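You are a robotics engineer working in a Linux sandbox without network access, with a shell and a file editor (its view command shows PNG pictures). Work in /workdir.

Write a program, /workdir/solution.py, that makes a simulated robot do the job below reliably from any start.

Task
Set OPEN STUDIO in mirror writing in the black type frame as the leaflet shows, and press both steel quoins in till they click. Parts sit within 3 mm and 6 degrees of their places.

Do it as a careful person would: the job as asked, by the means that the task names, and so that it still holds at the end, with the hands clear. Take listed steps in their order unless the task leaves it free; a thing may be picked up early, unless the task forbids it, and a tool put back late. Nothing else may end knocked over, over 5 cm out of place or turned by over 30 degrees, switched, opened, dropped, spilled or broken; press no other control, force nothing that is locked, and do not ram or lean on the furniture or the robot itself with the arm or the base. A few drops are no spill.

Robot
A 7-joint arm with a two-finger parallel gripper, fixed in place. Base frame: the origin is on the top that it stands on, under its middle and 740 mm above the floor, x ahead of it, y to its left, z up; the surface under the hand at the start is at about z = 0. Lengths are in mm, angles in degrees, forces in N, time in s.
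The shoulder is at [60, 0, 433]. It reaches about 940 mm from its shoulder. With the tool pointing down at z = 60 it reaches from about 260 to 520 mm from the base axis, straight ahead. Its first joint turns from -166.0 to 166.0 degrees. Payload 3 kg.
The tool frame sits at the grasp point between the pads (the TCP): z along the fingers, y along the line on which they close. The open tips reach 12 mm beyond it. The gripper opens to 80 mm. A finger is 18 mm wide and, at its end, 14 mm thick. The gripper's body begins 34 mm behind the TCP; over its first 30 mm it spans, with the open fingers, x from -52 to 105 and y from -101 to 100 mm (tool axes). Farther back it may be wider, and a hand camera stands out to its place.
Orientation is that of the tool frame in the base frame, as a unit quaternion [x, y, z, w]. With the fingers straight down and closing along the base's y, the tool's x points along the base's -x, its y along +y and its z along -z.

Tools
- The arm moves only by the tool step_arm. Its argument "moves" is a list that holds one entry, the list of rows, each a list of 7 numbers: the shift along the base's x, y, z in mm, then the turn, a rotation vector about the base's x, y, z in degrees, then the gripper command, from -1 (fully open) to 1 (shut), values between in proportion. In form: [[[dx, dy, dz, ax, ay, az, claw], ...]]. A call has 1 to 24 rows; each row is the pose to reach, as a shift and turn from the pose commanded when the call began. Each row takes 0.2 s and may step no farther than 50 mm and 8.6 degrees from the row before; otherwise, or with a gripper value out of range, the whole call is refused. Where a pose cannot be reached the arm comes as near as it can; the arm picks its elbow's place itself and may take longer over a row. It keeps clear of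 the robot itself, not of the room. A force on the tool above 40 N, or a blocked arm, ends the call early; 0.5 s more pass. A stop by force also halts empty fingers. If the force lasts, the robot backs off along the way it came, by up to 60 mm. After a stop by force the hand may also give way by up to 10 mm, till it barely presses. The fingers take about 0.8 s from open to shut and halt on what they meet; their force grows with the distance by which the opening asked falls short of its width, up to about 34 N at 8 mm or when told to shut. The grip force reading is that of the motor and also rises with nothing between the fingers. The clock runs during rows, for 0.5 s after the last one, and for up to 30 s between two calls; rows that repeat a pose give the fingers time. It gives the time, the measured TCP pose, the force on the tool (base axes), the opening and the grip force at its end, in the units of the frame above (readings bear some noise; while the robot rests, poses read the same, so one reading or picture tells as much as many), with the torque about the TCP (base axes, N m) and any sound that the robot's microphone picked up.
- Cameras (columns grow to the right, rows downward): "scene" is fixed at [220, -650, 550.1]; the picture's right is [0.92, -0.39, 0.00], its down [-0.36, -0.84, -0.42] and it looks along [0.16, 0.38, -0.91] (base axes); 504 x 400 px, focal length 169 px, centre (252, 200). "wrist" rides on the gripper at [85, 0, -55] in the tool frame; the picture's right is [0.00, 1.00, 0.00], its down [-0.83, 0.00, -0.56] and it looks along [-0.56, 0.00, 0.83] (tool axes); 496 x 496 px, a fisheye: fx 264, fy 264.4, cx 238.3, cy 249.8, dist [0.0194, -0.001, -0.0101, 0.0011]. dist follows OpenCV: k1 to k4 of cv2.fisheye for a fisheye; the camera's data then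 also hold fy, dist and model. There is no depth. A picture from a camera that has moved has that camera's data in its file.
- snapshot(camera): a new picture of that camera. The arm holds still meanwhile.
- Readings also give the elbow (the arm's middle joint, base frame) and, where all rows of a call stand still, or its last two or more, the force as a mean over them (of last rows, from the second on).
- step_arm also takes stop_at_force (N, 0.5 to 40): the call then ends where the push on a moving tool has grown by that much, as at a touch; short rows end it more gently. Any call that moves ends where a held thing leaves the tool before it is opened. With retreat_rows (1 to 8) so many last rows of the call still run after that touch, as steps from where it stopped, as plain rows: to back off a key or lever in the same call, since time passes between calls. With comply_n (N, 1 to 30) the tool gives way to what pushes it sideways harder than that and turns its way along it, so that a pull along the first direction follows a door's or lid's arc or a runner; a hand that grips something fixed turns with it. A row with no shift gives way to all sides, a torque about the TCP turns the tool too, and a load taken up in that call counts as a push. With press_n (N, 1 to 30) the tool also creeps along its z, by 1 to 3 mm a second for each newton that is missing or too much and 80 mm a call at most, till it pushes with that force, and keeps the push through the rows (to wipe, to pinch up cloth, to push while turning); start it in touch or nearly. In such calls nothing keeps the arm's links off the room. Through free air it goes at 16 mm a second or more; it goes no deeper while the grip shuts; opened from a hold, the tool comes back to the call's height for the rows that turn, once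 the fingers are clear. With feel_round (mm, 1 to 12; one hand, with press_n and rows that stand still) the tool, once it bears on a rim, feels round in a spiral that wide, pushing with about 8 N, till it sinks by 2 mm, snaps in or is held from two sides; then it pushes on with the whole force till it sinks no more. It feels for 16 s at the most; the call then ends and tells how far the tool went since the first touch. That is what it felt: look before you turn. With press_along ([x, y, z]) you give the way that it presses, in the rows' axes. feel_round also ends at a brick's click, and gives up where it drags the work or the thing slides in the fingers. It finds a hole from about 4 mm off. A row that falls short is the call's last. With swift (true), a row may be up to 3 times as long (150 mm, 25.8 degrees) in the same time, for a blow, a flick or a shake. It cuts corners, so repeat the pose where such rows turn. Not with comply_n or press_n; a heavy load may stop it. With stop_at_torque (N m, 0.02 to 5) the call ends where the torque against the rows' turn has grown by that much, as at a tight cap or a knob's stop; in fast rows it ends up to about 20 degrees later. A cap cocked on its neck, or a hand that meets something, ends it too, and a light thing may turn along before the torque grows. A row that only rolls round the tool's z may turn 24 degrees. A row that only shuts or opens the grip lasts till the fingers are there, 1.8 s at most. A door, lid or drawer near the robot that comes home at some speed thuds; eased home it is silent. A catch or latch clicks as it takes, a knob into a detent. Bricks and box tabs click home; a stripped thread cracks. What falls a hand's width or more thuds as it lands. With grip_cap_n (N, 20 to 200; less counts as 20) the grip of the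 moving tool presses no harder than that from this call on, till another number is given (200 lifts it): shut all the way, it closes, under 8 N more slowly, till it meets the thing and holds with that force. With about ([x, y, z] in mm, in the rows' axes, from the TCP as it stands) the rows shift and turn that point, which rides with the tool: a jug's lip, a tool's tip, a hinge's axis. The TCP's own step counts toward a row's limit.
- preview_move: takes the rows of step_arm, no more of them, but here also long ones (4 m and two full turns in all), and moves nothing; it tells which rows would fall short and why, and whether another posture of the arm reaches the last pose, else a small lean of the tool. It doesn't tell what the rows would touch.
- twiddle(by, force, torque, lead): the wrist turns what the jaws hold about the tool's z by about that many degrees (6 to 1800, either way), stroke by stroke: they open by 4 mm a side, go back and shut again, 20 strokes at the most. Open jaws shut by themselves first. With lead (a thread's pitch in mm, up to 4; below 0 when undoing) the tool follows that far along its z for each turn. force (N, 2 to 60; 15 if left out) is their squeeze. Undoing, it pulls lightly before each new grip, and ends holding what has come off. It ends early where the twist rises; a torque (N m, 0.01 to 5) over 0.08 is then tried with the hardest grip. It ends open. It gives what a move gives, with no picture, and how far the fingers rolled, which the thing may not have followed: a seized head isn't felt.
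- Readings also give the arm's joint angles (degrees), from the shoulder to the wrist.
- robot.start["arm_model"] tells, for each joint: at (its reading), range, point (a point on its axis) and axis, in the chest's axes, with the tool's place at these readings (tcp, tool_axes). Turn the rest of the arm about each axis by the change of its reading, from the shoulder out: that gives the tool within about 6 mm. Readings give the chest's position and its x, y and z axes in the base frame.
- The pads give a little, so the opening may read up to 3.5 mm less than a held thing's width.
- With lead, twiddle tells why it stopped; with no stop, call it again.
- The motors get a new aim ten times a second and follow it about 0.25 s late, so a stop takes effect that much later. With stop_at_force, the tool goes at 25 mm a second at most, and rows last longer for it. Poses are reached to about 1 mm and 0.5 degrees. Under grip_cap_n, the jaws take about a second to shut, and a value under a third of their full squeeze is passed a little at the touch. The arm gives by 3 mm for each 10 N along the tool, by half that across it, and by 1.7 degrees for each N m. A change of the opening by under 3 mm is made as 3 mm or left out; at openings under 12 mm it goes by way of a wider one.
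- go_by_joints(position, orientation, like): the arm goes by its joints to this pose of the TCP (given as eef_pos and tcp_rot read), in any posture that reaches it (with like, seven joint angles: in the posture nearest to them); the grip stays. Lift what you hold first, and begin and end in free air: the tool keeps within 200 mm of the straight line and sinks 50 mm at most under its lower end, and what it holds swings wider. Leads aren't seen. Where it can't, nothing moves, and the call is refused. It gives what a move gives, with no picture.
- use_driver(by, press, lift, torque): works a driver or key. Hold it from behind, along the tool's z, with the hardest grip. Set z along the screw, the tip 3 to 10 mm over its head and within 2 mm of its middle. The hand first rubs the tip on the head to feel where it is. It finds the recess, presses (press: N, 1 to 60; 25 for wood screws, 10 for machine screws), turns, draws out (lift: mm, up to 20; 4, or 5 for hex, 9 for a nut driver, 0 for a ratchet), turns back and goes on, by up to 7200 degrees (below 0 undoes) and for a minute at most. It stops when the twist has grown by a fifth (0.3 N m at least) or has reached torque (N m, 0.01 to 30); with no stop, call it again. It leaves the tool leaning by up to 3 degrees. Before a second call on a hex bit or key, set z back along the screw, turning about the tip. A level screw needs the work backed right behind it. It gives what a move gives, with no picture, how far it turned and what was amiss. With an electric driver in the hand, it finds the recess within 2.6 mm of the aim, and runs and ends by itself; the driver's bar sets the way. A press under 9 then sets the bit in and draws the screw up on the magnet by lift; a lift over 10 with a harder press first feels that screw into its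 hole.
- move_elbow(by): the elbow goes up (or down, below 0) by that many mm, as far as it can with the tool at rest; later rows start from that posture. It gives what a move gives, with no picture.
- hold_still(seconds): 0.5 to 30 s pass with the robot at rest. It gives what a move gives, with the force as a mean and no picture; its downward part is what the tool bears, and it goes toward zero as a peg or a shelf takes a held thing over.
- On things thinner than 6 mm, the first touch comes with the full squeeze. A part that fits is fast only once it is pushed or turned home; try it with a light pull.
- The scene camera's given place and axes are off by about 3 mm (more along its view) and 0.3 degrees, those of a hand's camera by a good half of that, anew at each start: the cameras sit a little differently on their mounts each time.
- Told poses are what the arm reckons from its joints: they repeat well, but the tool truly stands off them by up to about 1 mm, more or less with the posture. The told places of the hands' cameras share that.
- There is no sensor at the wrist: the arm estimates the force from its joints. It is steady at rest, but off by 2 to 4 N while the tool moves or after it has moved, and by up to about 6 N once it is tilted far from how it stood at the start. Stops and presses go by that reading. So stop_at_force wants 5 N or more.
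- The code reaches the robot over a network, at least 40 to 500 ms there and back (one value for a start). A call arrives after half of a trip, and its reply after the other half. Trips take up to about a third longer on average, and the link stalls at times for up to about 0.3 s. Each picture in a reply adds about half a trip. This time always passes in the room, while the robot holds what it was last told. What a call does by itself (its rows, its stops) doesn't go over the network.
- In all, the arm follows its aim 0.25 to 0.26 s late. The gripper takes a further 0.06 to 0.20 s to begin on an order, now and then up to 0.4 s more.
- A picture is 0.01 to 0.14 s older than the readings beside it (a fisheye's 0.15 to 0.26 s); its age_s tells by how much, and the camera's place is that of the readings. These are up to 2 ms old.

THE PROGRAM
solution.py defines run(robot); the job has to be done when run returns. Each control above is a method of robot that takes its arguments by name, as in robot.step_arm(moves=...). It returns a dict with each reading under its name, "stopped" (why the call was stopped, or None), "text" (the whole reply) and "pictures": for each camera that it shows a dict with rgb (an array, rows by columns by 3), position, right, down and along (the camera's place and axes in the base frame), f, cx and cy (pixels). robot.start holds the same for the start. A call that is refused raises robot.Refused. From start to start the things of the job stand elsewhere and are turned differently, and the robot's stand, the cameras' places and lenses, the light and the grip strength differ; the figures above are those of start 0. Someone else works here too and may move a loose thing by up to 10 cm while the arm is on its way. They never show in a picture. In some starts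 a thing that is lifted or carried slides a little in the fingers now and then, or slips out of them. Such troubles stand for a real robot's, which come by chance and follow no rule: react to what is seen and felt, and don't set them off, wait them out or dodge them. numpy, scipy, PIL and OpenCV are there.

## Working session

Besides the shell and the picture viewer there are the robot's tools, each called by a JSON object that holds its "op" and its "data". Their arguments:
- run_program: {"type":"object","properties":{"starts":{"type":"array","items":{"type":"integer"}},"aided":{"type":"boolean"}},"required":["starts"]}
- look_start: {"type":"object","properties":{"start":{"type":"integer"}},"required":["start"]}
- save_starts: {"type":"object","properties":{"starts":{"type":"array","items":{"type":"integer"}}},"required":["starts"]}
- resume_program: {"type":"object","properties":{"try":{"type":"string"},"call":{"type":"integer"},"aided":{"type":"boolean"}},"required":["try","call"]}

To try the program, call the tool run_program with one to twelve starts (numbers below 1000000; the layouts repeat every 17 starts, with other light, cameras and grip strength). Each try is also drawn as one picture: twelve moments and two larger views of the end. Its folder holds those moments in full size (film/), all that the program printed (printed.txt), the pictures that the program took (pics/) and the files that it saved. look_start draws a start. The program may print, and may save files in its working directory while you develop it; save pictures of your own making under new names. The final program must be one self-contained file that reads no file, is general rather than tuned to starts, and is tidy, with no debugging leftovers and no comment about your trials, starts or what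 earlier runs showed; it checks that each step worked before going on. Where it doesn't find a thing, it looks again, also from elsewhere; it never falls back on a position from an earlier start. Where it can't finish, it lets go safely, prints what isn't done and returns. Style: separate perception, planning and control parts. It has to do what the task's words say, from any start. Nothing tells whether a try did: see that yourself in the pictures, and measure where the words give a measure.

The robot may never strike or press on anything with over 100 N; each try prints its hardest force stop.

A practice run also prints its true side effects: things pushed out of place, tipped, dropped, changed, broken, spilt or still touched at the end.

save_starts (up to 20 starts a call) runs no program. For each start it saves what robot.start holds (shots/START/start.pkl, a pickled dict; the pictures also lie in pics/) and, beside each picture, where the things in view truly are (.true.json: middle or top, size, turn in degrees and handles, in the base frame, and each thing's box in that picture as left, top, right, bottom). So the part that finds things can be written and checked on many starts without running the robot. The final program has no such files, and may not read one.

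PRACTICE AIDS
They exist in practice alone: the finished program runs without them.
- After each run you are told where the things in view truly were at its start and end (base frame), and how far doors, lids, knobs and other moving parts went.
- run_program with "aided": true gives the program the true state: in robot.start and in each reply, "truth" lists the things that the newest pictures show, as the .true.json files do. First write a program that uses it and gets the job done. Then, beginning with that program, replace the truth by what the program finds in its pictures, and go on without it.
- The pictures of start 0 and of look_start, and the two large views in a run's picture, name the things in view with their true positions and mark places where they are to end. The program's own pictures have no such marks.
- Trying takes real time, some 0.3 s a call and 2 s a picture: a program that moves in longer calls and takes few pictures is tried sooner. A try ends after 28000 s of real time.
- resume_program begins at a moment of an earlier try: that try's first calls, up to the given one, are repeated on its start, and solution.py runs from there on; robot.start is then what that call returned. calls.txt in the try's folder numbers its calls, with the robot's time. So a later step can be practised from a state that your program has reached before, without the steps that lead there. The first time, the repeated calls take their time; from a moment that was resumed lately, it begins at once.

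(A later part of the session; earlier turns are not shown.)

```bash
cd /workdir; ls; wc -l src/*; cat src/a_geometry.py
```

```text
dev
pics
runs
shots
solution.py
src
src_bak1
start0
v
  227 src/a_geometry.py
  533 src/b_perception.py
  117 src/c_bench.py
  113 src/d_planning.py
  255 src/e_planning.py
   79 src/f_control.py
  375 src/g_job.py
 1699 total
"""Set OPEN STUDIO in mirror writing in the type frame and lock it with two quoins.

Lengths are in mm, angles in degrees, poses are 4 x 4 matrices. A part's own axes stand on
the middle of its underside: x to the right of the upright letter, y to its head, z up.
The frame's axes lie the same way, with the quoin side at -y.
"""
from collections import Counter
from dataclasses import dataclass
from functools import cache
from itertools import islice, product

import cv2
import numpy as np
from scipy.spatial.transform import Rotation


# ======================================================================================
# Geometry
# ======================================================================================

def make_pose(position=(0, 0, 0), yaw=0.0):
    """An upright pose."""
    c, s = np.cos(np.radians(yaw)), np.sin(np.radians(yaw))
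    pose = np.eye(4)
    pose[:2, :2] = [[c, -s], [s, c]]
    pose[:3, 3] = position
    return pose


def turned(rotvec, position=(0, 0, 0)):
    """The pose with this rotation vector and position."""
    pose = np.eye(4)
    pose[:3, :3] = Rotation.from_rotvec(rotvec, degrees=True).as_matrix()
    pose[:3, 3] = position
    return pose


def inverse(pose):
    return np.linalg.inv(pose)


def apply(pose, points):
    return np.asarray(points, float) @ pose[:3, :3].T + pose[:3, 3]


def raised(pose, by):
    return make_pose((0, 0, by)) @ pose


def yaw_of(pose):
    return np.degrees(np.arctan2(pose[1, 0], pose[0, 0]))


def wrap(angle, period=360.0):
    return (angle + period / 2) % period - period / 2


def rotvec_of(matrix):
    return Rotation.from_matrix(matrix[..., :3, :3]).as_rotvec(degrees=True)


def distance(a, b):
    """The level distance between two poses."""
    return float(np.hypot(*(a[:2, 3] - b[:2, 3])))


def unit(vectors):
    return vectors / np.maximum(np.linalg.norm(vectors, axis=-1, keepdims=True), 1e-12)


class Boxes:
    """A set of oriented boxes."""

    def __init__(self, centre=(), axes=(), half=()):
        self.centre = np.reshape(centre, (-1, 3)).astype(float)
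        self.axes = np.reshape(axes, (-1, 3, 3)).astype(float)
        self.half = np.reshape(half, (-1, 3)).astype(float)

    @classmethod
    def spanning(cls, *spans):
        """Boxes from (x0, x1, y0, y1, z0, z1) spans."""
        spans = np.reshape(spans, (-1, 3, 2))
        return cls(spans.mean(2), [np.eye(3)] * len(spans), np.ptp(spans, axis=2) / 2)

    def __add__(self, other):
        return Boxes(np.vstack([self.centre, other.centre]),
                     np.vstack([self.axes, other.axes]), np.vstack([self.half, other.half]))

    def at(self, poses):
        """These boxes moved to one pose, or a copy of them at each of several poses."""
        poses = np.reshape(poses, (-1, 1, 4, 4))
        centre = (poses[..., :3, :3] @ self.centre[..., None])[..., 0] + poses[..., :3, 3]
        return Boxes(centre, poses[..., :3, :3] @ self.axes, np.tile(self.half, (len(poses), 1)))

    def grown(self, margin):
        return Boxes(self.centre, self.axes, np.maximum(self.half + margin, 0.01))

    def overlaps(self, other):
        """For each box, whether it overlaps any of the other boxes (separating axes)."""
        spans = [np.einsum("nij,nj->ni", abs(b.axes), b.half) for b in (self, other)]
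        offset = other.centre[None] - self.centre[:, None]
        i, j = np.nonzero((abs(offset) < spans[0][:, None] + spans[1][None]).all(2))
        a, b = self.axes[i].transpose(0, 2, 1), other.axes[j].transpose(0, 2, 1)
        tests = np.concatenate([a, b, np.cross(a[:, :, None], b[:, None]).reshape(-1, 9, 3)], 1)
        extent = (abs(tests @ self.axes[i]) @ self.half[i, :, None]
                  + abs(tests @ other.axes[j]) @ other.half[j, :, None])
        apart = (abs(tests @ offset[i, j, :, None]) > extent + 1e-6).any((1, 2))
        hit = np.zeros(len(self.centre), bool)
        hit[i[~apart]] = True
        return hit

    def hide(self, eye, points):
        """For each point, whether a box lies between the eye and it."""
        hidden = np.zeros(len(points), bool)
        for centre, axes, half in zip(self.centre, self.axes, self.half):
            start, way = (eye - centre) @ axes, (points - eye) @ axes
            way[abs(way) < 1e-9] = 1e-9
            ends = (-half - start) / way, (half - start) / way
            enter, leave = np.minimum(*ends).max(1), np.maximum(*ends).min(1)
            hidden |= (enter < leave) & (enter < 1) & (leave > 0)
        return hidden


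# ======================================================================================
# The things of the job
# ======================================================================================

BLOCK_DEPTH, BODY_HEIGHT, TYPE_HEIGHT = 42.0, 20.0, 23.0

# Width of each type block and the outline of its raised face (clockwise; holes the other way).
TYPE = {
    "leaf": (22.5, ["0,18 2.5,16.7 5.2,13.4 7.5,8.6 8.6,3.6 8.7,0 8.6,-3.6 7.5,-8.6 5.2,-13.4 "
                    "2.5,-16.7 0,-18 -2.5,-16.7 -5.2,-13.4 -7.5,-8.6 -8.6,-3.6 -8.7,0 -8.6,3.6 "
                    "-7.5,8.6 -5.2,13.4 -2.5,16.7"]),
    "O": (32.0, ["0,19 4.6,18.6 8.8,17.5 12.2,15.2 14.2,11.7 14.5,7 14.5,-7 14.2,-11.7 "
                 "12.2,-15.2 8.8,-17.5 4.6,-18.6 0,-19 -4.6,-18.6 -8.8,-17.5 -12.2,-15.2 "
                 "-14.2,-11.7 -14.5,-7 -14.5,7 -14.2,11.7 -12.2,15.2 -8.8,17.5 -4.6,18.6",
                 "-2.2,11.3 -2.75,9 -2.75,-9 -2.2,-11.3 0,-12.1 2.2,-11.3 2.75,-9 2.75,9 "
                 "2.2,11.3 0,12.1"]),
    "P": (26.1, ["11.6,19 11.6,-19 2.2,-19 2.2,-4 -3,-4 -6.9,-3.1 -9.7,-0.8 -11.2,2.9 -11.6,8.1 "
                 "-11,12.8 -9.2,16.3 -6.3,18.2 -2.5,19",
                 "2.2,11.9 -0.2,11.9 -1.6,10.6 -1.7,7.7 -1.4,4.5 -0.1,3.2 2.2,3.1"]),
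    "E": (21.0, ["-8.4,19 9,19 9,-19 -9,-19 -9,-11.5 0.1,-11.5 0.1,-2.9 -8.1,-2.9 -8.1,4.2 "
                 "0.1,4.2 0.1,11.5 -8.4,11.5"]),
    "N": (34.1, ["-15.5,19 -3.4,19 -3,2.5 2.5,19 15.5,19 15.5,-19 3.2,-19 3.1,-1.9 -3.2,-19 "
                 "-15.5,-19"]),
    "S": (27.5, ["-11.9,8 -11.4,12.2 -9.8,15.6 -6.7,17.8 -2.7,18.8 2,19 6.8,18 10.1,15.8 "
                 "11.9,12.4 12.3,8.3 10.7,4.4 7.5,1.3 2.6,-2.1 -0.9,-5.1 -2.3,-7.8 -2.2,-10.5 "
                 "0,-12.1 2.2,-11.2 2.5,-7.9 2.4,-4.8 12.3,-4.8 12.3,-10.3 11,-14.5 8.3,-17.2 "
                 "4.2,-18.6 -1,-19 -5.7,-18.4 -9.4,-16.4 -11.5,-12.6 -12.3,-7.3 -11.6,-3.9 "
                 "-9.1,-0.3 -4.3,3.5 -0.2,6.4 2.3,9 2.5,11.2 0.3,12.2 -1.6,11 -2,8"]),
    "T": (24.0, ["-10.5,19 10.5,19 10.5,11.6 4.8,11.6 4.8,-19 -4.8,-19 -4.8,11.6 -10.5,11.6"]),
    "U": (29.0, ["-12.9,19 -2.6,19 -2.6,-9.3 -2.1,-11.3 0,-12.1 2.1,-11.3 2.6,-9.3 2.6,19 "
                 "12.9,19 12.9,-8.6 12.3,-12.7 10,-16.3 5.9,-18.4 0,-19 -5.9,-18.4 -10,-16.3 "
                 "-12.3,-12.7 -12.9,-8.6"]),
    "D": (30.5, ["13.7,19 13.7,-19 -3,-19 -7.7,-18.2 -11.4,-16.1 -13.5,-12.2 -13.7,-6.7 "
                 "-13.7,6.7 -13.5,12.2 -11.4,16.1 -7.7,18.2 -3,19",
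                 "2.5,12.2 -0.8,12.1 -2.2,11.3 -2.5,9.1 -2.5,-9.1 -2.2,-11.3 -0.8,-12.1 "
                 "2.5,-12.2"]),
    "I": (14.0, ["-3.9,19 3.9,19 3.9,-19 -3.9,-19"]),
}
NARROW, WIDE, QUOIN = "narrow spacer", "wide spacer", "quoin"
SPACERS = (NARROW, WIDE)
SIZE = {kind: np.array([width, BLOCK_DEPTH, TYPE_HEIGHT]) for kind, (width, _) in TYPE.items()}
SIZE.update({NARROW: np.array([157.8, 11.6, 16]), WIDE: np.array([157.8, 15.7, 16]),
             QUOIN: np.array([45.6, 23.7, 18])})
REVERSIBLE = {"leaf", "O", "I", NARROW, WIDE, QUOIN}   # the same after half a turn
NEARLY_REVERSIBLE = {"N": 0.1, "S": 0.05}               # and how little a picture tells then

# The leaflet's two lines, each from right to left, and the spacer that follows each.
LINES = [(["leaf", "O", "P", "E", "N", "leaf"], NARROW), (["S", "T", "U", "D", "I", "O"], WIDE)]
STOCK = Counter([kind for letters, spacer in LINES for kind in (*letters, spacer)] + [QUOIN] * 2)

FRAME_OUTER, FRAME_INNER = np.array([93.0, 81.7]), np.array([80.0, 68.75])   # half sizes
RAIL_TOP, BED = 17.0, 3.0
LABEL = (-30.3, 30.3, -80.1, -71.7)
QUOIN_X, QUOIN_CORE = 38.8, 3.1
RIBS = Boxes.spanning(*[(x - 0.8, x + 0.8, -68.75, -50.5, 0, 9.5) for x in (-63.2, -14.4, 14.4, 63.2)])
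TRAY_HALF, TRAY_FLOOR, TRAY_RIM = np.array([125.0, 123.0]), 5.3, 12.0

# The leaflet stands on its lower edge, which is its x axis, and leans back along y.
LEAFLET_SLOPE, LEAFLET_HALF, LEAFLET_LENGTH = 60.0, 211.0, 308.0
LEAFLET_PRINTS = [[(-135.5, 93.2), (-57.5, 79.2), (-71.9, 16.6), (-151.1, 30.8)],
                  [(59.4, 85.5), (137.7, 85.5), (137.7, 17.0), (59.6, 17.0)]]

SHOULDER = np.array([60.0, 0.0, 433.0])
FINGER_TIP, FINGER_HALF, FINGER_THICKNESS, FULL_OPENING = 12.0, 9.0, 14.0, 80.0
CAMERA_OFFSET = np.array([85.0, 0.0, -55.0])
PALM = Boxes.spanning((-20, 20, -102, 102, -135, -34), (-44, 44, -44, 44, -250, -85),
                      (-52, 0, -20, 20, -105, -39))
CAMERA_BODY = Boxes.spanning((66, 108, -17, 17, -100, -46), (20, 70, -10, 10, -120, -72))
STAND = Boxes.spanning((-195, 148, -131, 214, 70, 100), (-90, 135, -95, 95, 100, 500),
                       (-200, -120, 130, 210, 100, 1200), (-125, 125, -125, 125, 0, 70))


def finger_boxes(opening):
    """Both fingers in the tool's axes."""
    spans = []
    for side in (-1, 1):
        for half, inner, outer, back, front in ((FINGER_HALF, 0, FINGER_THICKNESS, -6, FINGER_TIP),
                                                (10, 5, 20, -14, -6), (10.5, 8, 27, -34, -14)):
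            spans.append((-half, half, side * (opening / 2 + inner), side * (opening / 2 + outer),
                          back, front))
    return Boxes.spanning(*spans)


def solid(kind):
    """The box around a part, in its own axes."""
    x, y, z = SIZE[kind]
    return Boxes.spanning((-x / 2, x / 2, -y / 2, y / 2, 0, z))


def walls(outer, inner, floor, top):
    """The floor and the four walls of a flat case."""
    (a, b), (c, d) = outer, inner
    return Boxes.spanning((-a, a, -b, b, 0, floor), (-a, -c, -b, b, 0, top), (c, a, -b, b, 0, top),
                          (-a, a, -b, -d, 0, top), (-a, a, d, b, 0, top))


FRAME_BODY = walls(FRAME_OUTER, FRAME_INNER, BED, RAIL_TOP) + RIBS
TRAY_BODY = walls(TRAY_HALF, TRAY_HALF - 4, TRAY_FLOOR, TRAY_RIM)
LEAFLET_FACE = turned((LEAFLET_SLOPE, 0, 0))
TABLE = Boxes.spanning((-2000, 2000, -2000, 2000, -100, 0))
# The leaflet, and the strips beside it where odds and ends may lie.
BACKGROUND = (Boxes.spanning((-LEAFLET_HALF, LEAFLET_HALF, 0, LEAFLET_LENGTH, -20, 0)).at(LEAFLET_FACE)
              + Boxes.spanning((-700, -LEAFLET_HALF - 60, 40, 300, 0, 80),
                               (LEAFLET_HALF + 60, 700, 40, 300, 0, 80)))
```

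```bash
cd /workdir; cat src/b_perception.py
```

```text
# ======================================================================================
# Perception: pictures, edge models and pose fitting
# ======================================================================================

class View:
    """A picture with its camera. `mount` corrects the told camera pose (shift, turn), `gain`
    its colour cast; `hand` is the part of the robot that is in the way."""

    def __init__(self, picture, mount=np.zeros(6), hand=Boxes(), gain=np.ones(3)):
        self.picture, self.hand = picture, hand
        self.rgb = (picture["rgb"] * gain).astype(np.float32)
        told = np.eye(4)
        told[:3, :3] = np.column_stack([picture[k] for k in ("right", "down", "along")])
        told[:3, 3] = picture["position"]
        self.pose = told @ turned(mount[3:], mount[:3])
        self.eye = self.pose[:3, 3]
        self.fisheye = picture.get("model") == "fisheye"

    def project(self, points):
        x, y, z = np.moveaxis((points - self.eye) @ self.pose[:3, :3], -1, 0)
        lens = self.picture
        if self.fisheye:
            radius = np.hypot(x, y) + 1e-9
            angle = np.arctan2(radius, z)
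            scale = angle * np.polyval([*lens["dist"][::-1], 1], angle ** 2) / radius
        else:
            scale = 1 / np.maximum(z, 1e-6)
        return np.stack([lens["cx"] + lens["f"] * x * scale,
                         lens["cy"] + lens.get("fy", lens["f"]) * y * scale], -1)

    def shows(self, points, hiders=Boxes()):
        """For each point, whether it lies in the picture and nothing hides it."""
        height, width = self.rgb.shape[:2]
        u, v = self.project(points).T
        inside = (u > 4) & (u < width - 5) & (v > 4) & (v < height - 5)
        if self.fisheye:
            inside &= np.hypot(u - self.picture["cx"], v - self.picture["cy"]) < 0.55 * width
        inside[inside] = ~(self.hand + hiders).hide(self.eye, points[inside])
        return inside

    def colours(self, pixels):
        """The colours at an array of pixels (rows by columns by 2)."""
        pixels = np.clip(pixels, -10, 2000).astype(np.float32)
        return np.maximum(cv2.remap(self.rgb, pixels, None, cv2.INTER_CUBIC), 0)

    def from_above(self, centre, half, step, hiders=Boxes()):
        """A square of a level plane as seen from above (rows along y), and where it is seen."""
        line = np.arange(-round(half / step), round(half / step) + 1) * step
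        x, y = np.meshgrid(centre[0] + line, centre[1] + line)
        points = np.dstack([x, y, np.full_like(x, centre[2])])
        seen = self.shows(points.reshape(-1, 3), hiders).reshape(x.shape)
        return self.colours(self.project(points)), seen, points


@dataclass
class Edges:
    """Points on edges, their direction, the outward way, and +1 where outside is lighter,
    -1 where it is darker, 0 where it may be either."""
    points: np.ndarray
    along: np.ndarray
    outward: np.ndarray
    polarity: np.ndarray

    @classmethod
    def line(cls, start, end, outward, polarity=0, step=1.5):
        start, end = np.array(start, float), np.array(end, float)
        length = np.linalg.norm(end - start)
        trim = min(1.0, length / 4) if length > 6 else length / 4
        share = np.linspace(trim, length - trim, max(2, round(length / step))) / length
        n = len(share)
        return cls(start + share[:, None] * (end - start), np.tile(unit(end - start), (n, 1)),
                   np.tile(np.array(outward, float), (n, 1)), np.full(n, polarity))

    @classmethod
    def polygon(cls, corners, z, polarity=0, step=1.5):
        """The sides of a level polygon with clockwise corners."""
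        corners = np.array(corners, float)
        return cls.join([cls.line((*a, z), (*b, z), unit(np.array([a[1] - b[1], b[0] - a[0], 0])),
                                  polarity, step)
                         for a, b in zip(corners, np.roll(corners, -1, 0))])

    @classmethod
    def rectangle(cls, span, z, polarity=0, step=1.5):
        x0, x1, y0, y1 = span
        return cls.polygon([(x0, y1), (x1, y1), (x1, y0), (x0, y0)], z, polarity, step)

    @classmethod
    def join(cls, sets):
        return cls(*[np.concatenate(field) for field in zip(*[vars(e).values() for e in sets])])

    def where(self, keep):
        return Edges(*[field[keep] for field in vars(self).values()])

    def facing(self, eye):
        return np.sum(self.outward * (eye - self.points), 1) > 0

    def at(self, pose):
        turn = pose[:3, :3].T
        return Edges(apply(pose, self.points), self.along @ turn, self.outward @ turn,
                     self.polarity)


def box_edges(size, eye, creases):
    """The outline of a box as seen from the eye, and the creases between its faces if asked."""
    half, middle, axes = np.array(size) / 2, np.array([0, 0, size[2] / 2]), np.eye(3)
    lines = []
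    for k, s, t in product(range(3), (-1, 1), (-1, 1)):
        a, b = s * axes[(k + 1) % 3], t * axes[(k + 2) % 3]
        centre = middle + (a + b) * half
        lit = [n @ unit(eye - centre) > 0.04 for n in (a, b)]
        if any(lit) and (creases or not all(lit)):
            lines.append(Edges.line(centre - axes[k] * half, centre + axes[k] * half,
                                    b if lit[0] else a, 0, size[k] / (40 if size[k] > 99 else 20)))
    return Edges.join(lines)


class Glyph:
    """The raised face of a type block."""
    SCALE, SPAN = 10, 60

    def __init__(self, width, outlines):
        self.half = np.array([width, BLOCK_DEPTH]) / 2
        polygons = [np.array([p.split(",") for p in text.split()], float) for text in outlines]
        self.rim = Edges.join([Edges.polygon(p, TYPE_HEIGHT, 1, 1.2) for p in polygons])
        self.mask = np.zeros((self.SCALE * self.SPAN,) * 2, np.uint8)
        cv2.fillPoly(self.mask, [self.cells(p) for p in polygons], 1)

    def cells(self, points):
        cells = np.round((points[..., :2] + self.SPAN / 2) * self.SCALE)
        return np.clip(cells, 0, self.SCALE * self.SPAN - 1).astype(np.int32)

    def covers(self, points):
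        cells = self.cells(points)
        return self.mask[cells[..., 1], cells[..., 0]] > 0

    def shades(self, points, eye):
        """Whether the line of sight through each point passes through the relief."""
        sight = (eye - points) / np.maximum(eye[2] - points[:, 2:], 1)
        return np.any([self.covers(points + sight * (z - points[:, 2:]))
                       for z in np.linspace(BODY_HEIGHT, TYPE_HEIGHT, 4)], 0)

    def edges(self, eye):
        """The border of the inked patch: the relief's foot on the near side, else its top."""
        rim = self.rim.at(np.eye(4))
        rim.points[rim.facing(eye), 2] = BODY_HEIGHT + 0.2
        beside = rim.points + 0.7 * rim.outward
        behind = eye + (beside - eye) * (BODY_HEIGHT - eye[2]) / (beside[:, 2:] - eye[2])
        rim.polarity = np.where((abs(behind[:, :2]) < self.half).all(1), 1, 0)
        return rim.where(~self.shades(rim.points + rim.outward, eye))


GLYPHS = {kind: Glyph(*block) for kind, block in TYPE.items()}
CLOSE_VIEW = 185.0   # nearer than this, the edges of a block's body show well


def part_shape(kind):
    """A function that gives the edges of a part for an eye in the part's own axes."""
    x, y, z = SIZE[kind]

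    def block(eye):
        glyph = GLYPHS[kind]
        if np.linalg.norm(eye) > CLOSE_VIEW:
            return glyph.edges(eye)
        body = box_edges((x, y, BODY_HEIGHT), eye, creases=True)
        plain = ~glyph.shades(body.points - 1.5 * body.outward, eye)
        return Edges.join([glyph.edges(eye), body.where(plain)])

    def spacer(eye):
        return box_edges((x, y, z), eye, creases=True)

    def quoin(eye):
        core = [Edges.line((2 - x / 2, s * QUOIN_CORE, z), (x / 2 - 2, s * QUOIN_CORE, z), (0, s, 0), 1)
                for s in (-1, 1) if s * eye[1] > -25]
        top = Edges.rectangle((-x / 2, x / 2, -y / 2, y / 2), z - 0.3)
        return Edges.join([*core, top.where(abs(top.points[:, 1]) > 4)])

    return block if kind in TYPE else quoin if kind == QUOIN else spacer


def frame_shape(eye):
    (a, b), (c, d) = FRAME_OUTER, FRAME_INNER
    outer = Edges.rectangle((-a, a, -b, b), RAIL_TOP, 1, 3)
    inner = Edges.rectangle((-c, c, -d, d), RAIL_TOP - 1.5, -1, 5)
    return Edges.join([outer.where(~outer.facing(eye)), inner.where(inner.facing(eye)),
                       Edges.rectangle(LABEL, RAIL_TOP, -1)])


def tray_shape(eye):
    a, b = TRAY_HALF
    rim = Edges.rectangle((-a, a, -b, b), TRAY_RIM, 1, 6)
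    rim.points[rim.facing(eye), 2] = 0
    return rim


def leaflet_shape(eye):
    return Edges.join([Edges.polygon(p, 0, 1, 3) for p in LEAFLET_PRINTS]).at(LEAFLET_FACE)


def edge_axes(view, edges):
    """The pixels of edge points, and the ways along and out across them in the picture."""
    pixels = view.project(edges.points)
    along = unit(view.project(edges.points + 0.1 * edges.along) - pixels)
    normal = along[:, ::-1] * (-1, 1)
    outward = view.project(edges.points + 0.1 * edges.outward) - pixels
    return pixels, along, normal * np.where(np.sum(normal * outward, 1) < 0, -1, 1)[:, None]


def edge_contrast(change, polarity):
    """How strong an edge is, from the change of colour across it. Warm counts as light, so that
    wood stands out even from ink that glares."""
    return np.where(polarity == 0, np.sqrt(np.mean(change ** 2, -1)),
                    polarity * (change @ (0.8, 0.35, -0.25)))


def find_edges(view, edges, reach):
    """Search across each edge, `reach` pixels either way. Gives the normals in the picture,
    how far along them the edges were found, and their contrast (0 where there is none)."""
    pixels, along, normal = edge_axes(view, edges)
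    steps = np.arange(-round(2 * reach) - 3, round(2 * reach) + 4) / 2
    across = pixels[:, None] + steps[:, None] * normal[:, None]
    profile = np.mean([view.colours(across + k * along[:, None]) for k in (-1, 0, 1)], 0)
    score, steps = edge_contrast(profile[:, 4:] - profile[:, :-4], edges.polarity[:, None]), steps[2:-2]
    before, middle, after = score[:, :-2], score[:, 1:-1], score[:, 2:]
    peaks = np.where((middle >= before) & (middle >= after), np.maximum(middle, 0), 0)
    best = np.argmax(np.sqrt(peaks) * (1 - 0.4 * (steps[1:-1] / reach) ** 2), 1)
    a, b, c, peak = (field[np.arange(len(best)), best] for field in (before, middle, after, peaks))
    offset = steps[best + 1] + np.clip(0.25 * (a - c) / np.minimum(a - 2 * b + c, -1e-6), -0.5, 0.5)
    return normal, offset, peak


@dataclass
class Evidence:
    """Edge offsets in pixels, their weights, and their slopes by a shift and a turn of the
    thing and of the camera, each in its own axes."""
    offset: np.ndarray
    weight: np.ndarray
    by_pose: np.ndarray
    by_camera: np.ndarray
    seen: float


def edges_in_view(view, shape, pose, hiders):
    """The edges of a shape that the camera sees, and which share of them that is."""
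    edges = shape(apply(inverse(pose), view.eye)).at(pose)
    shown = view.shows(edges.points, hiders)
    return edges.where(shown), shown.mean() if shown.sum() >= 8 else 0.0


def gather_evidence(view, shape, pose, hiders, reach):
    placed, seen = edges_in_view(view, shape, pose, hiders)
    if not seen:
        return None
    normal, offset, contrast = find_edges(view, placed, reach)
    pixels = view.project(placed.points)
    slope = np.column_stack([np.sum(normal * (view.project(placed.points + 0.1 * axis) - pixels), 1)
                             for axis in np.eye(3)]) / 0.1

    def slopes(frame):
        local = slope @ frame[:3, :3]
        return np.hstack([local, np.radians(np.cross(apply(inverse(frame), placed.points), local))])

    return Evidence(offset, np.clip((contrast - 6) / 20, 0, 1), slopes(pose), -slopes(view.pose),
                    seen)


def robust_step(slopes, offset, weight, pull, sigma, scale):
    """The least squares step on the offsets, with outliers weighed down and with a prior
    that asks for the step `pull`, give or take `sigma`."""
    step = np.zeros(slopes.shape[1])
    for widen in (3, 2, 1, 1, 1):
        trust = weight / (1 + ((offset - slopes @ step) / (scale * widen)) ** 2) ** 2
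        weighted = slopes.T * trust
        step = np.linalg.solve(weighted @ slopes + np.diag(sigma ** -2.0),
                               weighted @ offset + pull / sigma ** 2)
    return step


# How far a pose may be from its first guess, by its own x, y, z and the turns about them.
RESTING = np.array([5, 5, 0.3, 0.03, 0.03, 8])
ON_TABLE = np.array([10, 10, 0.05, 0.01, 0.01, 5])


@dataclass
class Fit:
    pose: np.ndarray
    support: float = 0.0   # how well the picture bears out the edges in view, both ways, 0 to 1
    agreeing: float = 0.0  # the share of the edges in view that it bears out
    seen: float = 0.0      # the share of the edges that is in view


def fit_pose(view, shape, guess, sigma=RESTING, hiders=Boxes(), reaches=(6, 4, 2.5, 1.5, 1.5)):
    """Move a shape from a first guess until its edges lie on the picture's."""
    pose = guess
    for reach in reaches:
        found = gather_evidence(view, shape, pose, hiders, reach)
        if found is None:
            return Fit(guess)
        back = inverse(pose) @ guess
        pull = np.r_[back[:3, 3], rotvec_of(back)]
        step = robust_step(found.by_pose, found.offset, found.weight, pull, sigma, 0.5 * reach)
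        pose = pose @ turned(step[3:], step[:3])
    agrees = (abs(found.offset - found.by_pose @ step) < 0.9) * np.minimum(1, 3 * found.weight)
    telling = unit(found.by_pose[:, :2]) ** 2
    along_x, along_y = agrees @ telling / np.maximum(telling.sum(0), 1)
    return Fit(pose, float(np.sqrt(along_x * along_y)), agrees.mean(), found.seen)


def best_shift(view, shape, guess, hiders, span):
    """The guess, shifted by up to `span` (along its x, y, z) to where the edges are strongest."""
    edges, seen = edges_in_view(view, shape, guess, hiders)
    if not seen:
        return guess
    shifts = np.array(list(product(*[np.arange(-s, s + 0.1) for s in span])))
    pixels = view.project(edges.points + (shifts @ guess[:3, :3].T)[:, None])
    normal = 1.2 * edge_axes(view, edges)[2]
    change = view.colours(pixels + normal) - view.colours(pixels - normal)
    score = np.tanh(edge_contrast(change, edges.polarity) / 35).mean(1)
    return guess @ make_pose(shifts[np.argmax(score)])


def fit_part(view, kind, guess, hiders=Boxes(), span=(4, 4, 0)):
    """The pose of a resting part near a guess."""
    shape, best = part_shape(kind), Fit(guess)
    for turn in (0, -2.5, 2.5) if kind in SPACERS else (0,):
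        if best.support < 0.7:
            start = best_shift(view, shape, guess @ make_pose(yaw=turn), hiders, span)
            fit = fit_pose(view, shape, start, RESTING, hiders, (4, 2.5, 1.5, 1.5))
            best = max(fit, best, key=lambda f: f.support)
    return best


def fit_held(view, kind, guess, closing):
    """The pose of a part that is held across its axis `closing`. It may have slid between the
    pads or turned about that axis."""
    shape, across = part_shape(kind), np.arange(3) == closing
    start = best_shift(view, shape, guess, Boxes(), np.where(across, 1, (2, 2, 0)))
    firm = fit_pose(view, shape, start, np.r_[0.6, 0.6, 0.2, 0.2, 0.2, 0.2], reaches=(3, 2, 1.5))
    sigma = np.r_[np.where(across, 0.4, 4), np.where(across, 8, 0.3)]
    starts = [best_shift(view, shape, guess @ turned(across * tilt), Boxes(), np.where(across, 0, 9))
              for tilt in ((0,) if firm.agreeing > 0.8 else (0, -7, 7, -15, 15))]
    slid = max((fit_pose(view, shape, start, sigma, reaches=(5, 3, 2, 1.5, 1.5)) for start in starts),
               key=lambda fit: fit.agreeing)
    return slid if slid.agreeing > firm.agreeing + 0.12 else firm


def calibrate_mount(views, frame):
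    """The hand camera's error on its mount, from views of the frame from several sides.
    Gives that correction, the frame's pose and the least support among the views."""
    mount = np.zeros(6)
    sigma = np.array([10, 10, 0.05, 0.01, 0.01, 5, 3, 3, 3, 0.25, 0.25, 0.25])
    for reach in (8, 5, 3, 2, 1.5, 1.5):
        found = [gather_evidence(View(v.picture, mount, v.hand), frame_shape, frame, Boxes(), reach)
                 for v in views]
        if any(f is None for f in found):
            return mount, frame, 0.0
        pull = np.r_[0, 0, -frame[2, 3], 0, 0, 0, -mount]
        step = robust_step(np.vstack([np.hstack([f.by_pose, f.by_camera]) for f in found]),
                           np.concatenate([f.offset for f in found]),
                           np.concatenate([f.weight for f in found]), pull, sigma, 0.5 * reach)
        frame = frame @ make_pose(step[:3], step[5])
        mount = mount + step[6:]
    return mount, frame, min(np.mean((abs(f.offset) < 0.8) & (f.weight > 0.2)) for f in found)


def balance_white(views, frame):
    """The gains that make the frame's bed grey."""
    bed = apply(frame, list(product(range(-60, 61, 10), range(-40, 51, 10), [BED])))
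    colour = np.median(np.vstack([v.colours(v.project(bed)[None])[0][v.shows(bed)] for v in views]), 0)
    return colour.mean() / colour


# ======================================================================================
# Perception: finding things without a first guess
# ======================================================================================

def tones(rgb):
    """Logarithmic lightness, redness and yellowness."""
    red, green, blue = np.moveaxis(np.log(rgb + 4), -1, 0)
    return green, red - green, green - blue


def ramp(values, low, high):
    return np.clip((values - low) / (high - low), 0, 1)


def stencil(paint, half, step, yaw):
    """A square template: `paint` gives its values from points in the turned thing's axes."""
    line = np.arange(-round(half / step), round(half / step) + 1) * step
    x, y = np.meshgrid(line, line)
    return paint(np.dstack([x, y]) @ make_pose(yaw=yaw)[:2, :2]).astype(np.float32)


def band(points, half, inner, outer):
    """Even weights, adding up to 1, on a band between two offsets of a rectangle."""
    beyond = (abs(points) - half).max(-1)
    inside = (beyond > inner) & (beyond <= outer)
    return inside / inside.sum()


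def best_matches(image, points, paint, half, yaws, count, apart):
    """The poses, with their scores, at which a turned template answers most to an image."""
    step = points[0, 1, 0] - points[0, 0, 0]
    answers = np.array([cv2.filter2D(image.astype(np.float32), -1, stencil(paint, half, step, yaw),
                                     borderType=cv2.BORDER_CONSTANT) for yaw in yaws])
    score, matches = answers.max(0), []
    for _ in range(count):
        cell = np.unravel_index(np.argmax(score), score.shape)
        yaw = yaws[np.argmax(answers[:, cell[0], cell[1]])]
        matches.append((make_pose((*points[cell][:2], 0), yaw), float(score[cell])))
        score[np.linalg.norm(points - points[cell], axis=2) < apart] = -np.inf
    return matches


def find_trays(view):
    """The two red-brown trays, left and right as seen from the robot, or None."""
    rgb, seen, points = view.from_above((*SHOULDER[:2], TRAY_RIM), 1050, 6)
    _, red, yellow = tones(cv2.GaussianBlur(rgb, (0, 0), 1))
    wood = np.where(seen, ramp(red, 0.14, 0.27) * (yellow < 0.6), 0.3)
    half = TRAY_HALF.mean()
    matches = best_matches(wood, points, lambda p: band(p, half, -half, 0) - band(p, half, 0, 28),
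                           225, np.arange(0, 90, 5), 5, 200)
    pairs = []
    for (left, a), (right, b) in product(matches, matches):
        line = right[:2, 3] - left[:2, 3]
        yaw = np.degrees(np.arctan2(line[1], line[0]))
        turns = [wrap(yaw_of(tray) - yaw, 90) for tray in (left, right)]
        robot = apply(inverse(make_pose(left[:3, 3], yaw)), SHOULDER)
        if 440 < np.hypot(*line) < 660 and robot[1] < 0 and max(map(abs, turns)) < 20:
            pairs.append((min(a, b), [make_pose(tray[:3, 3], yaw + turn)
                                      for tray, turn in zip((left, right), turns)]))
    score, trays = max(pairs, key=lambda pair: pair[0], default=(0, None))
    return trays if score > 0.3 else None


def between(trays):
    """The pose midway between the trays, with x to the right one."""
    left, right = (tray[:3, 3] for tray in trays)
    return make_pose((left + right) / 2, np.degrees(np.arctan2(*(right - left)[1::-1])))


def find_leaflet(view, trays):
    """The leaflet behind the trays, by the two dark prints at its foot."""
    edges = leaflet_shape(None)
    sides = np.array([edges.points + k * edges.outward for k in (3, -3)])
    guesses = np.array([between(trays) @ make_pose((x, y, 0), yaw) for x, y, yaw in
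                        product(range(-72, 61, 4), range(120, 181, 4), range(-6, 7, 2))])
    points = (np.einsum("gij,spj->gspi", guesses[:, :3, :3], sides)
              + guesses[:, None, None, :3, 3])
    light = tones(view.colours(view.project(points).reshape(len(guesses), -1, 2)))[0]
    outside, inside = np.moveaxis(light.reshape(len(guesses), 2, -1), 1, 0)
    best = guesses[np.argmax(np.clip(outside - inside, -1, 1).mean(1))]
    return fit_pose(view, leaflet_shape, best, ON_TABLE)


def find_frame(view, around, hiders=Boxes()):
    """The black frame, the right way round by its label."""
    rgb, seen, points = view.from_above((*around[:2], RAIL_TOP), 330, 3)
    light, red, _ = tones(rgb)
    dark = ramp(np.percentile(light[seen], 70) - light, 0.1, 0.7) * ramp(red, 0.45, 0.2)
    matches = best_matches(np.where(seen, dark, 0.3), points,
                           lambda p: band(p, FRAME_OUTER, -13, 0) - band(p, FRAME_OUTER, 3, 15),
                           145, np.arange(0, 180, 3), 1, 0)
    guesses = [matches[0][0] @ make_pose(yaw=yaw) for yaw in (0, 180)]
    fits = [fit_pose(view, frame_shape, guess, ON_TABLE, hiders) for guess in guesses]
    x0, x1, y0, y1 = LABEL
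    label = np.array([[(x, (y0 + y1) / 2 + y, RAIL_TOP) for x in np.linspace(x0 + 2, x1 - 2, 15)]
                      for y in (-2, 2)])
    return max(fits, key=lambda f: f.support + np.mean(
        tones(view.colours(view.project(apply(f.pose, label))))[0]))


def darkness(kind, points):
    """Where the top of a type block or a quoin is dark."""
    return GLYPHS[kind].covers(points) if kind in TYPE else abs(points[..., 1]) < QUOIN_CORE


def top_pattern(kind):
    """Template weights for the top of a part: positive where it is light."""
    half = SIZE[kind][:2] / 2

    def paint(points):
        if kind in SPACERS:
            return band(points, half, -8, 0) - band(points, half, 1, 8)
        inside = (abs(points) < half).all(-1)
        dark = darkness(kind, points) & inside
        return (inside & ~dark) / np.sum(inside & ~dark) - dark / dark.sum()

    return paint


def likeness(view, kind, pose, hiders):
    """How well the top of a supposed part shows the colours of its kind, from 0 to 1."""
    x, y, z = SIZE[kind]
    grid = np.array(list(product(np.arange(0.8 - x / 2, x / 2 - 0.5),
                                 np.arange(0.8 - y / 2, y / 2 - 0.5), [min(z, BODY_HEIGHT)])))
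    grid = grid[view.shows(apply(pose, grid), hiders)]
    if len(grid) < 100:
        return 0.0
    rgb = view.colours(view.project(apply(pose, grid))[None])[0]
    light, red, yellow = tones(rgb)
    warmth = red + yellow
    if kind in SPACERS:
        return float(np.median(warmth) > 0.2 and (np.median(red - yellow) > 0.15) == (kind == NARROW))
    dark = (darkness(kind, grid) if kind == QUOIN else
            GLYPHS[kind].shades(grid, apply(inverse(pose), view.eye)))
    if dark.all() or not dark.any() or (np.median(warmth[~dark]) < 0.14) != (kind == QUOIN):
        return 0.0
    if kind in TYPE and (np.median(red[dark]) < -0.1) != (kind == "leaf"):
        return 0.0
    cues = [light + warmth, rgb @ (1, 0, -1)] if kind in TYPE else [light]
    return max(0.0, *(np.corrcoef(cue, ~dark)[0, 1] for cue in cues))


def guess_parts(view, kinds, hiders):
    """Rough poses, as kind and pose of the top, for parts around the point under the camera."""
    height = TYPE_HEIGHT + 2
    rgb, seen, points = view.from_above((*view.eye[:2], height), min(1.4 * view.eye[2], 230), 1.5,
                                        hiders)
    light, red, yellow = tones(rgb)
    contrast = np.tanh((light + red - cv2.GaussianBlur(light + red, (0, 0), 4)) / 0.15)
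    warmth = cv2.GaussianBlur(red + yellow, (0, 0), 1)
    inked = np.where(contrast > 0, contrast, contrast * ramp(warmth, 0.7, 0.35))
    features = {NARROW: [red - yellow], WIDE: [contrast, red + yellow],
                QUOIN: [np.where(contrast > 0, contrast * (2 * ramp(warmth, 0.5, 0.2) - 1), inked)]}
    for kind in kinds:
        half = np.hypot(*SIZE[kind][:2]) / 2 + (8 if kind in SPACERS else 0)
        yaws = np.arange(0, 180 if kind in REVERSIBLE else 360, min(7.5, 220 / half))
        for image in features.get(kind, [inked]):
            image = np.where(seen, image, np.median(image[seen]))
            for pose, _ in best_matches(image, points, top_pattern(kind), half, yaws, 4, 14):
                yield kind, raised(pose, height)
```

```bash
cd /workdir; cat src/c_bench.py src/d_planning.py
```

```text
# ======================================================================================
# Perception: what is known about the bench
# ======================================================================================

@dataclass(eq=False)
class Part:
    kind: str
    pose: np.ndarray
    quality: float = 1.0

    def body(self):
        return solid(self.kind).at(self.pose)


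class Bench:
    """Where the trays, the leaflet, the frame and the loose parts were last seen."""

    def __init__(self, trays, leaflet, frame):
        self.trays, self.leaflet, self.frame = trays, leaflet, frame
        self.parts, self.last_seen = [], {}

    def in_frame(self, point):
        return (abs(apply(inverse(self.frame), point)[:2]) < FRAME_INNER).all()

    def floor(self, point):
        """The height of the surface under a point."""
        if self.in_frame(point):
            return BED
        on_tray = any((abs(apply(inverse(t), point)[:2]) < TRAY_HALF).all() for t in self.trays)
        return TRAY_FLOOR if on_tray else 0.0

    def bodies(self, without=None):
        return sum((part.body() for part in self.parts if part is not without), Boxes())

    def furniture(self):
        return STAND + BACKGROUND.at(self.leaflet)

    def obstacles(self, without=None):
        return (STAND.grown(4) + BACKGROUND.at(self.leaflet) + TABLE + TRAY_BODY.at(self.trays)
                + FRAME_BODY.at(self.frame) + self.bodies(without))

    def missing(self):
        return list(STOCK - Counter(part.kind for part in self.parts))

    def move_frame(self, pose):
        """Take a new pose of the frame; what lies in it goes along."""
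        for part in self.parts:
            if self.in_frame(part.pose[:3, 3]):
                part.pose = pose @ inverse(self.frame) @ part.pose
        self.frame = pose

    def track_frame(self, view):
        """Refit the frame in a close view. Gives False if the view shows that it is not there."""
        hiders = self.furniture() + self.bodies()
        fit = fit_pose(view, frame_shape, self.frame, ON_TABLE, hiders)
        if fit.support > 0.5:
            self.move_frame(fit.pose)
        return max(fit.support, fit.agreeing) > 0.5 or fit.seen < 0.25

    def judge(self, view, kind, guess, hiders, span):
        """A part fitted near a guess, and that fit."""
        fit = fit_part(view, kind, guess, hiders, span)
        pose = make_pose((*fit.pose[:2, 3], guess[2, 3]), yaw_of(fit.pose))
        return Part(kind, pose, fit.support * likeness(view, kind, fit.pose, hiders)), fit

    def review(self, view):
        """Refit the parts that are close and well in view; look for those that are gone.
        Gives the parts that were where they had been."""
        confirmed, lost = [], []
        fixed = self.furniture() + FRAME_BODY.at(self.frame).grown(-1)
        for part in self.parts:
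            if np.hypot(*(part.pose[:2, 3] - view.eye[:2])) > 1.3 * (view.eye[2] - TYPE_HEIGHT):
                continue
            hiders = fixed + self.bodies(without=part).grown(-1.5)
            if edges_in_view(view, part_shape(part.kind), part.pose, hiders)[1] < 0.6:
                continue
            found, fit = self.judge(view, part.kind, part.pose, hiders, (4, 4, 0))
            if found.quality < 0.35:
                lost += [part] * (fit.support < 0.7)
            else:
                part.pose, part.quality = found.pose, max(found.quality, part.quality)
                confirmed.append(part)
        for part in lost:
            self.forget(part)
        if lost:
            self.discover(view, self.missing())
        return confirmed

    def forget(self, part):
        self.parts.remove(part)
        self.last_seen[part.kind] = part.pose

    def discover(self, view, kinds):
        """Look for parts of these kinds all over a view; better finds replace worse ones."""
        finds, hiders = [], self.furniture()
        for kind, top in guess_parts(view, kinds, hiders):
            point = top[:3, 3]
            for _ in range(2):
                floor = self.floor(point)
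                point = view.eye + (top[:3, 3] - view.eye) * (
                    (floor + min(SIZE[kind][2], 21.5) - view.eye[2]) / (top[2, 3] - view.eye[2]))
            for flip in (0, 180) if kind in NEARLY_REVERSIBLE else (0,):
                guess = make_pose((*point[:2], floor), yaw_of(top) + flip)
                span = (24, 7, 0) if kind in SPACERS else (4, 4, 0)
                part, fit = self.judge(view, kind, guess, hiders, span)
                if kind in NEARLY_REVERSIBLE:   # in doubt, it lies the way it did, or the tray does
                    turn = yaw_of(part.pose) - yaw_of(self.last_seen.get(kind, self.trays[0]))
                    part.quality += NEARLY_REVERSIBLE[kind] * (abs(wrap(turn)) < 90)
                if part.quality > 0.55 and fit.seen > 0.8:
                    finds.append(part)
        known, self.parts = self.parts, []
        for part in sorted(known + finds, key=lambda part: -part.quality):
            core = part.body().grown(-2.5)
            if part.kind in self.missing() and not core.overlaps(self.bodies()).any():
                self.parts.append(part)


# ======================================================================================
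# Planning: reach and routes
# ======================================================================================

WRIST_BACK, WRIST_OFFSET = 207.0, 88.0   # from the TCP back to the wrist, and sideways to its joint
ARM_SPAN = (208.0, 708.0)                # from the shoulder to that joint
TWIST_MIDDLE, TWIST_RANGE = -45.0, 170.0   # the last joint, helped by the elbow near its ends


def tool_pose(position, heading=0.0, lean=0.0):
    """Fingers down. At heading 0 they close along y, with the camera at -x; a lean turns the
    hand about the line of closing, camera side down."""
    return make_pose(position, heading) @ turned((0, -lean, 0)) @ np.diag([-1.0, 1, -1, 1])


def wrist_of(poses):
    return poses[..., :3, 3] - WRIST_BACK * poses[..., :3, 2] - SHOULDER


def bearing_of(poses):
    wrist = wrist_of(poses)
    return np.degrees(np.arctan2(wrist[..., 1], wrist[..., 0]))


def twist_of(poses):
    """About how far the last joint stands from the middle of its range."""
    heading = np.degrees(np.arctan2(-poses[..., 0, 1], poses[..., 1, 1]))
    return wrap(bearing_of(poses) - heading - TWIST_MIDDLE)


def in_reach(poses):
    wrist, along = wrist_of(poses), poses[..., :3, 2]
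    outward = wrist * (1, 1, 0)
    outward = unit(outward - along * np.sum(outward * along, -1, keepdims=True))
    span = np.linalg.norm(wrist - WRIST_OFFSET * outward, axis=-1)
    return (span > ARM_SPAN[0]) & (span < ARM_SPAN[1]) & (abs(twist_of(poses)) < TWIST_RANGE)


def strain(pose):
    """A cost for a last joint that is near an end of its range."""
    return 10 * max(0.0, abs(twist_of(pose)) - 145)


def effort(start, end):
    """A cost for going from one pose to another."""
    return (np.linalg.norm(end[:3, 3] - start[:3, 3]) + abs(twist_of(end) - twist_of(start))
            + strain(end))


def glide(start, end, step, turn=7.5):
    """Evenly spaced poses on the straight way to `end`, turning within the last joint's range."""
    swing = wrap(bearing_of(end) - bearing_of(start)) - (twist_of(end) - twist_of(start))
    tip = rotvec_of(inverse(make_pose(yaw=swing) @ start) @ end)
    shift = end[:3, 3] - start[:3, 3]
    count = int(max(np.linalg.norm(shift) / step, (abs(swing) + np.linalg.norm(tip)) / turn)) + 1
    shares = np.arange(1, count + 1)[:, None] / count
    poses = np.tile(np.eye(4), (count, 1, 1))
    poses[:, :3, 3] = start[:3, 3] + shares * shift
    poses[:, :3, :3] = (Rotation.from_rotvec(shares * (0, 0, swing), degrees=True).as_matrix()
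                        @ start[:3, :3]
                        @ Rotation.from_rotvec(shares * tip, degrees=True).as_matrix())
    return poses


def hand_boxes(opening, margin, finger_margin=None):
    fingers = finger_boxes(opening).grown(margin if finger_margin is None else finger_margin)
    return (PALM + CAMERA_BODY).grown(margin) + fingers


def clear(poses, body, obstacles):
    """Whether the arm reaches all these poses with `body` (in the tool's axes) touching nothing."""
    poses = np.reshape(poses, (-1, 4, 4))
    return in_reach(poses).all() and not body.at(poses).overlaps(obstacles).any()


def routes(start, end, opening, load, obstacles):
    """Free routes as lists of corners, the best first: straight if that will do, else stepping
    aside or up at either end. The long leg keeps a wider berth than those steps."""
    close, wide = hand_boxes(opening, 1.5, 0) + load, hand_boxes(opening, 8, 4) + load.grown(3)

    def free(a, b, body):
        return clear(glide(a, b, 10, 5), body, obstacles)

    if free(start, end, close if effort(start, end) < 25 else wide):
        yield [end]
    asides = [np.zeros(2)] + [reach * make_pose(yaw=yaw)[:2, 0]
                              for reach in (30, 80, 160) for yaw in range(0, 360, 45)]
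    for climb in (0, 25, 80, 160):
        level = max(start[2, 3], end[2, 3]) + climb
        firsts, lasts = ([step for step in (make_pose((*aside, level - pose[2, 3])) @ pose
                                            for aside in asides)
                          if clear(step, wide, obstacles) and free(pose, step, close)]
                         for pose in (start, end))
        pairs = sorted(product(firsts, lasts), key=lambda pair: distance(start, pair[0])
                       + distance(*pair) + distance(pair[1], end))
        for first, last in pairs:
            if free(first, last, wide):
                yield [first, last, end]
                break


def viewpoints(point, height, current):
    """Tool poses from which the hand camera looks down on a point, the best first."""
    poses = [tool_pose((point[0] + x, point[1] + y, height), heading)
             for x, y, heading in product(*[(0, -60, 60, -130, 130)] * 2, range(0, 360, 30))]

    def cost(pose):
        middle = apply(pose, CAMERA_OFFSET - (0.3 * height, 0, 0))
        return 3 * np.hypot(*(middle - point)[:2]) + effort(current, pose) / 2

    return sorted((pose for pose in poses if in_reach(pose)), key=cost)
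```

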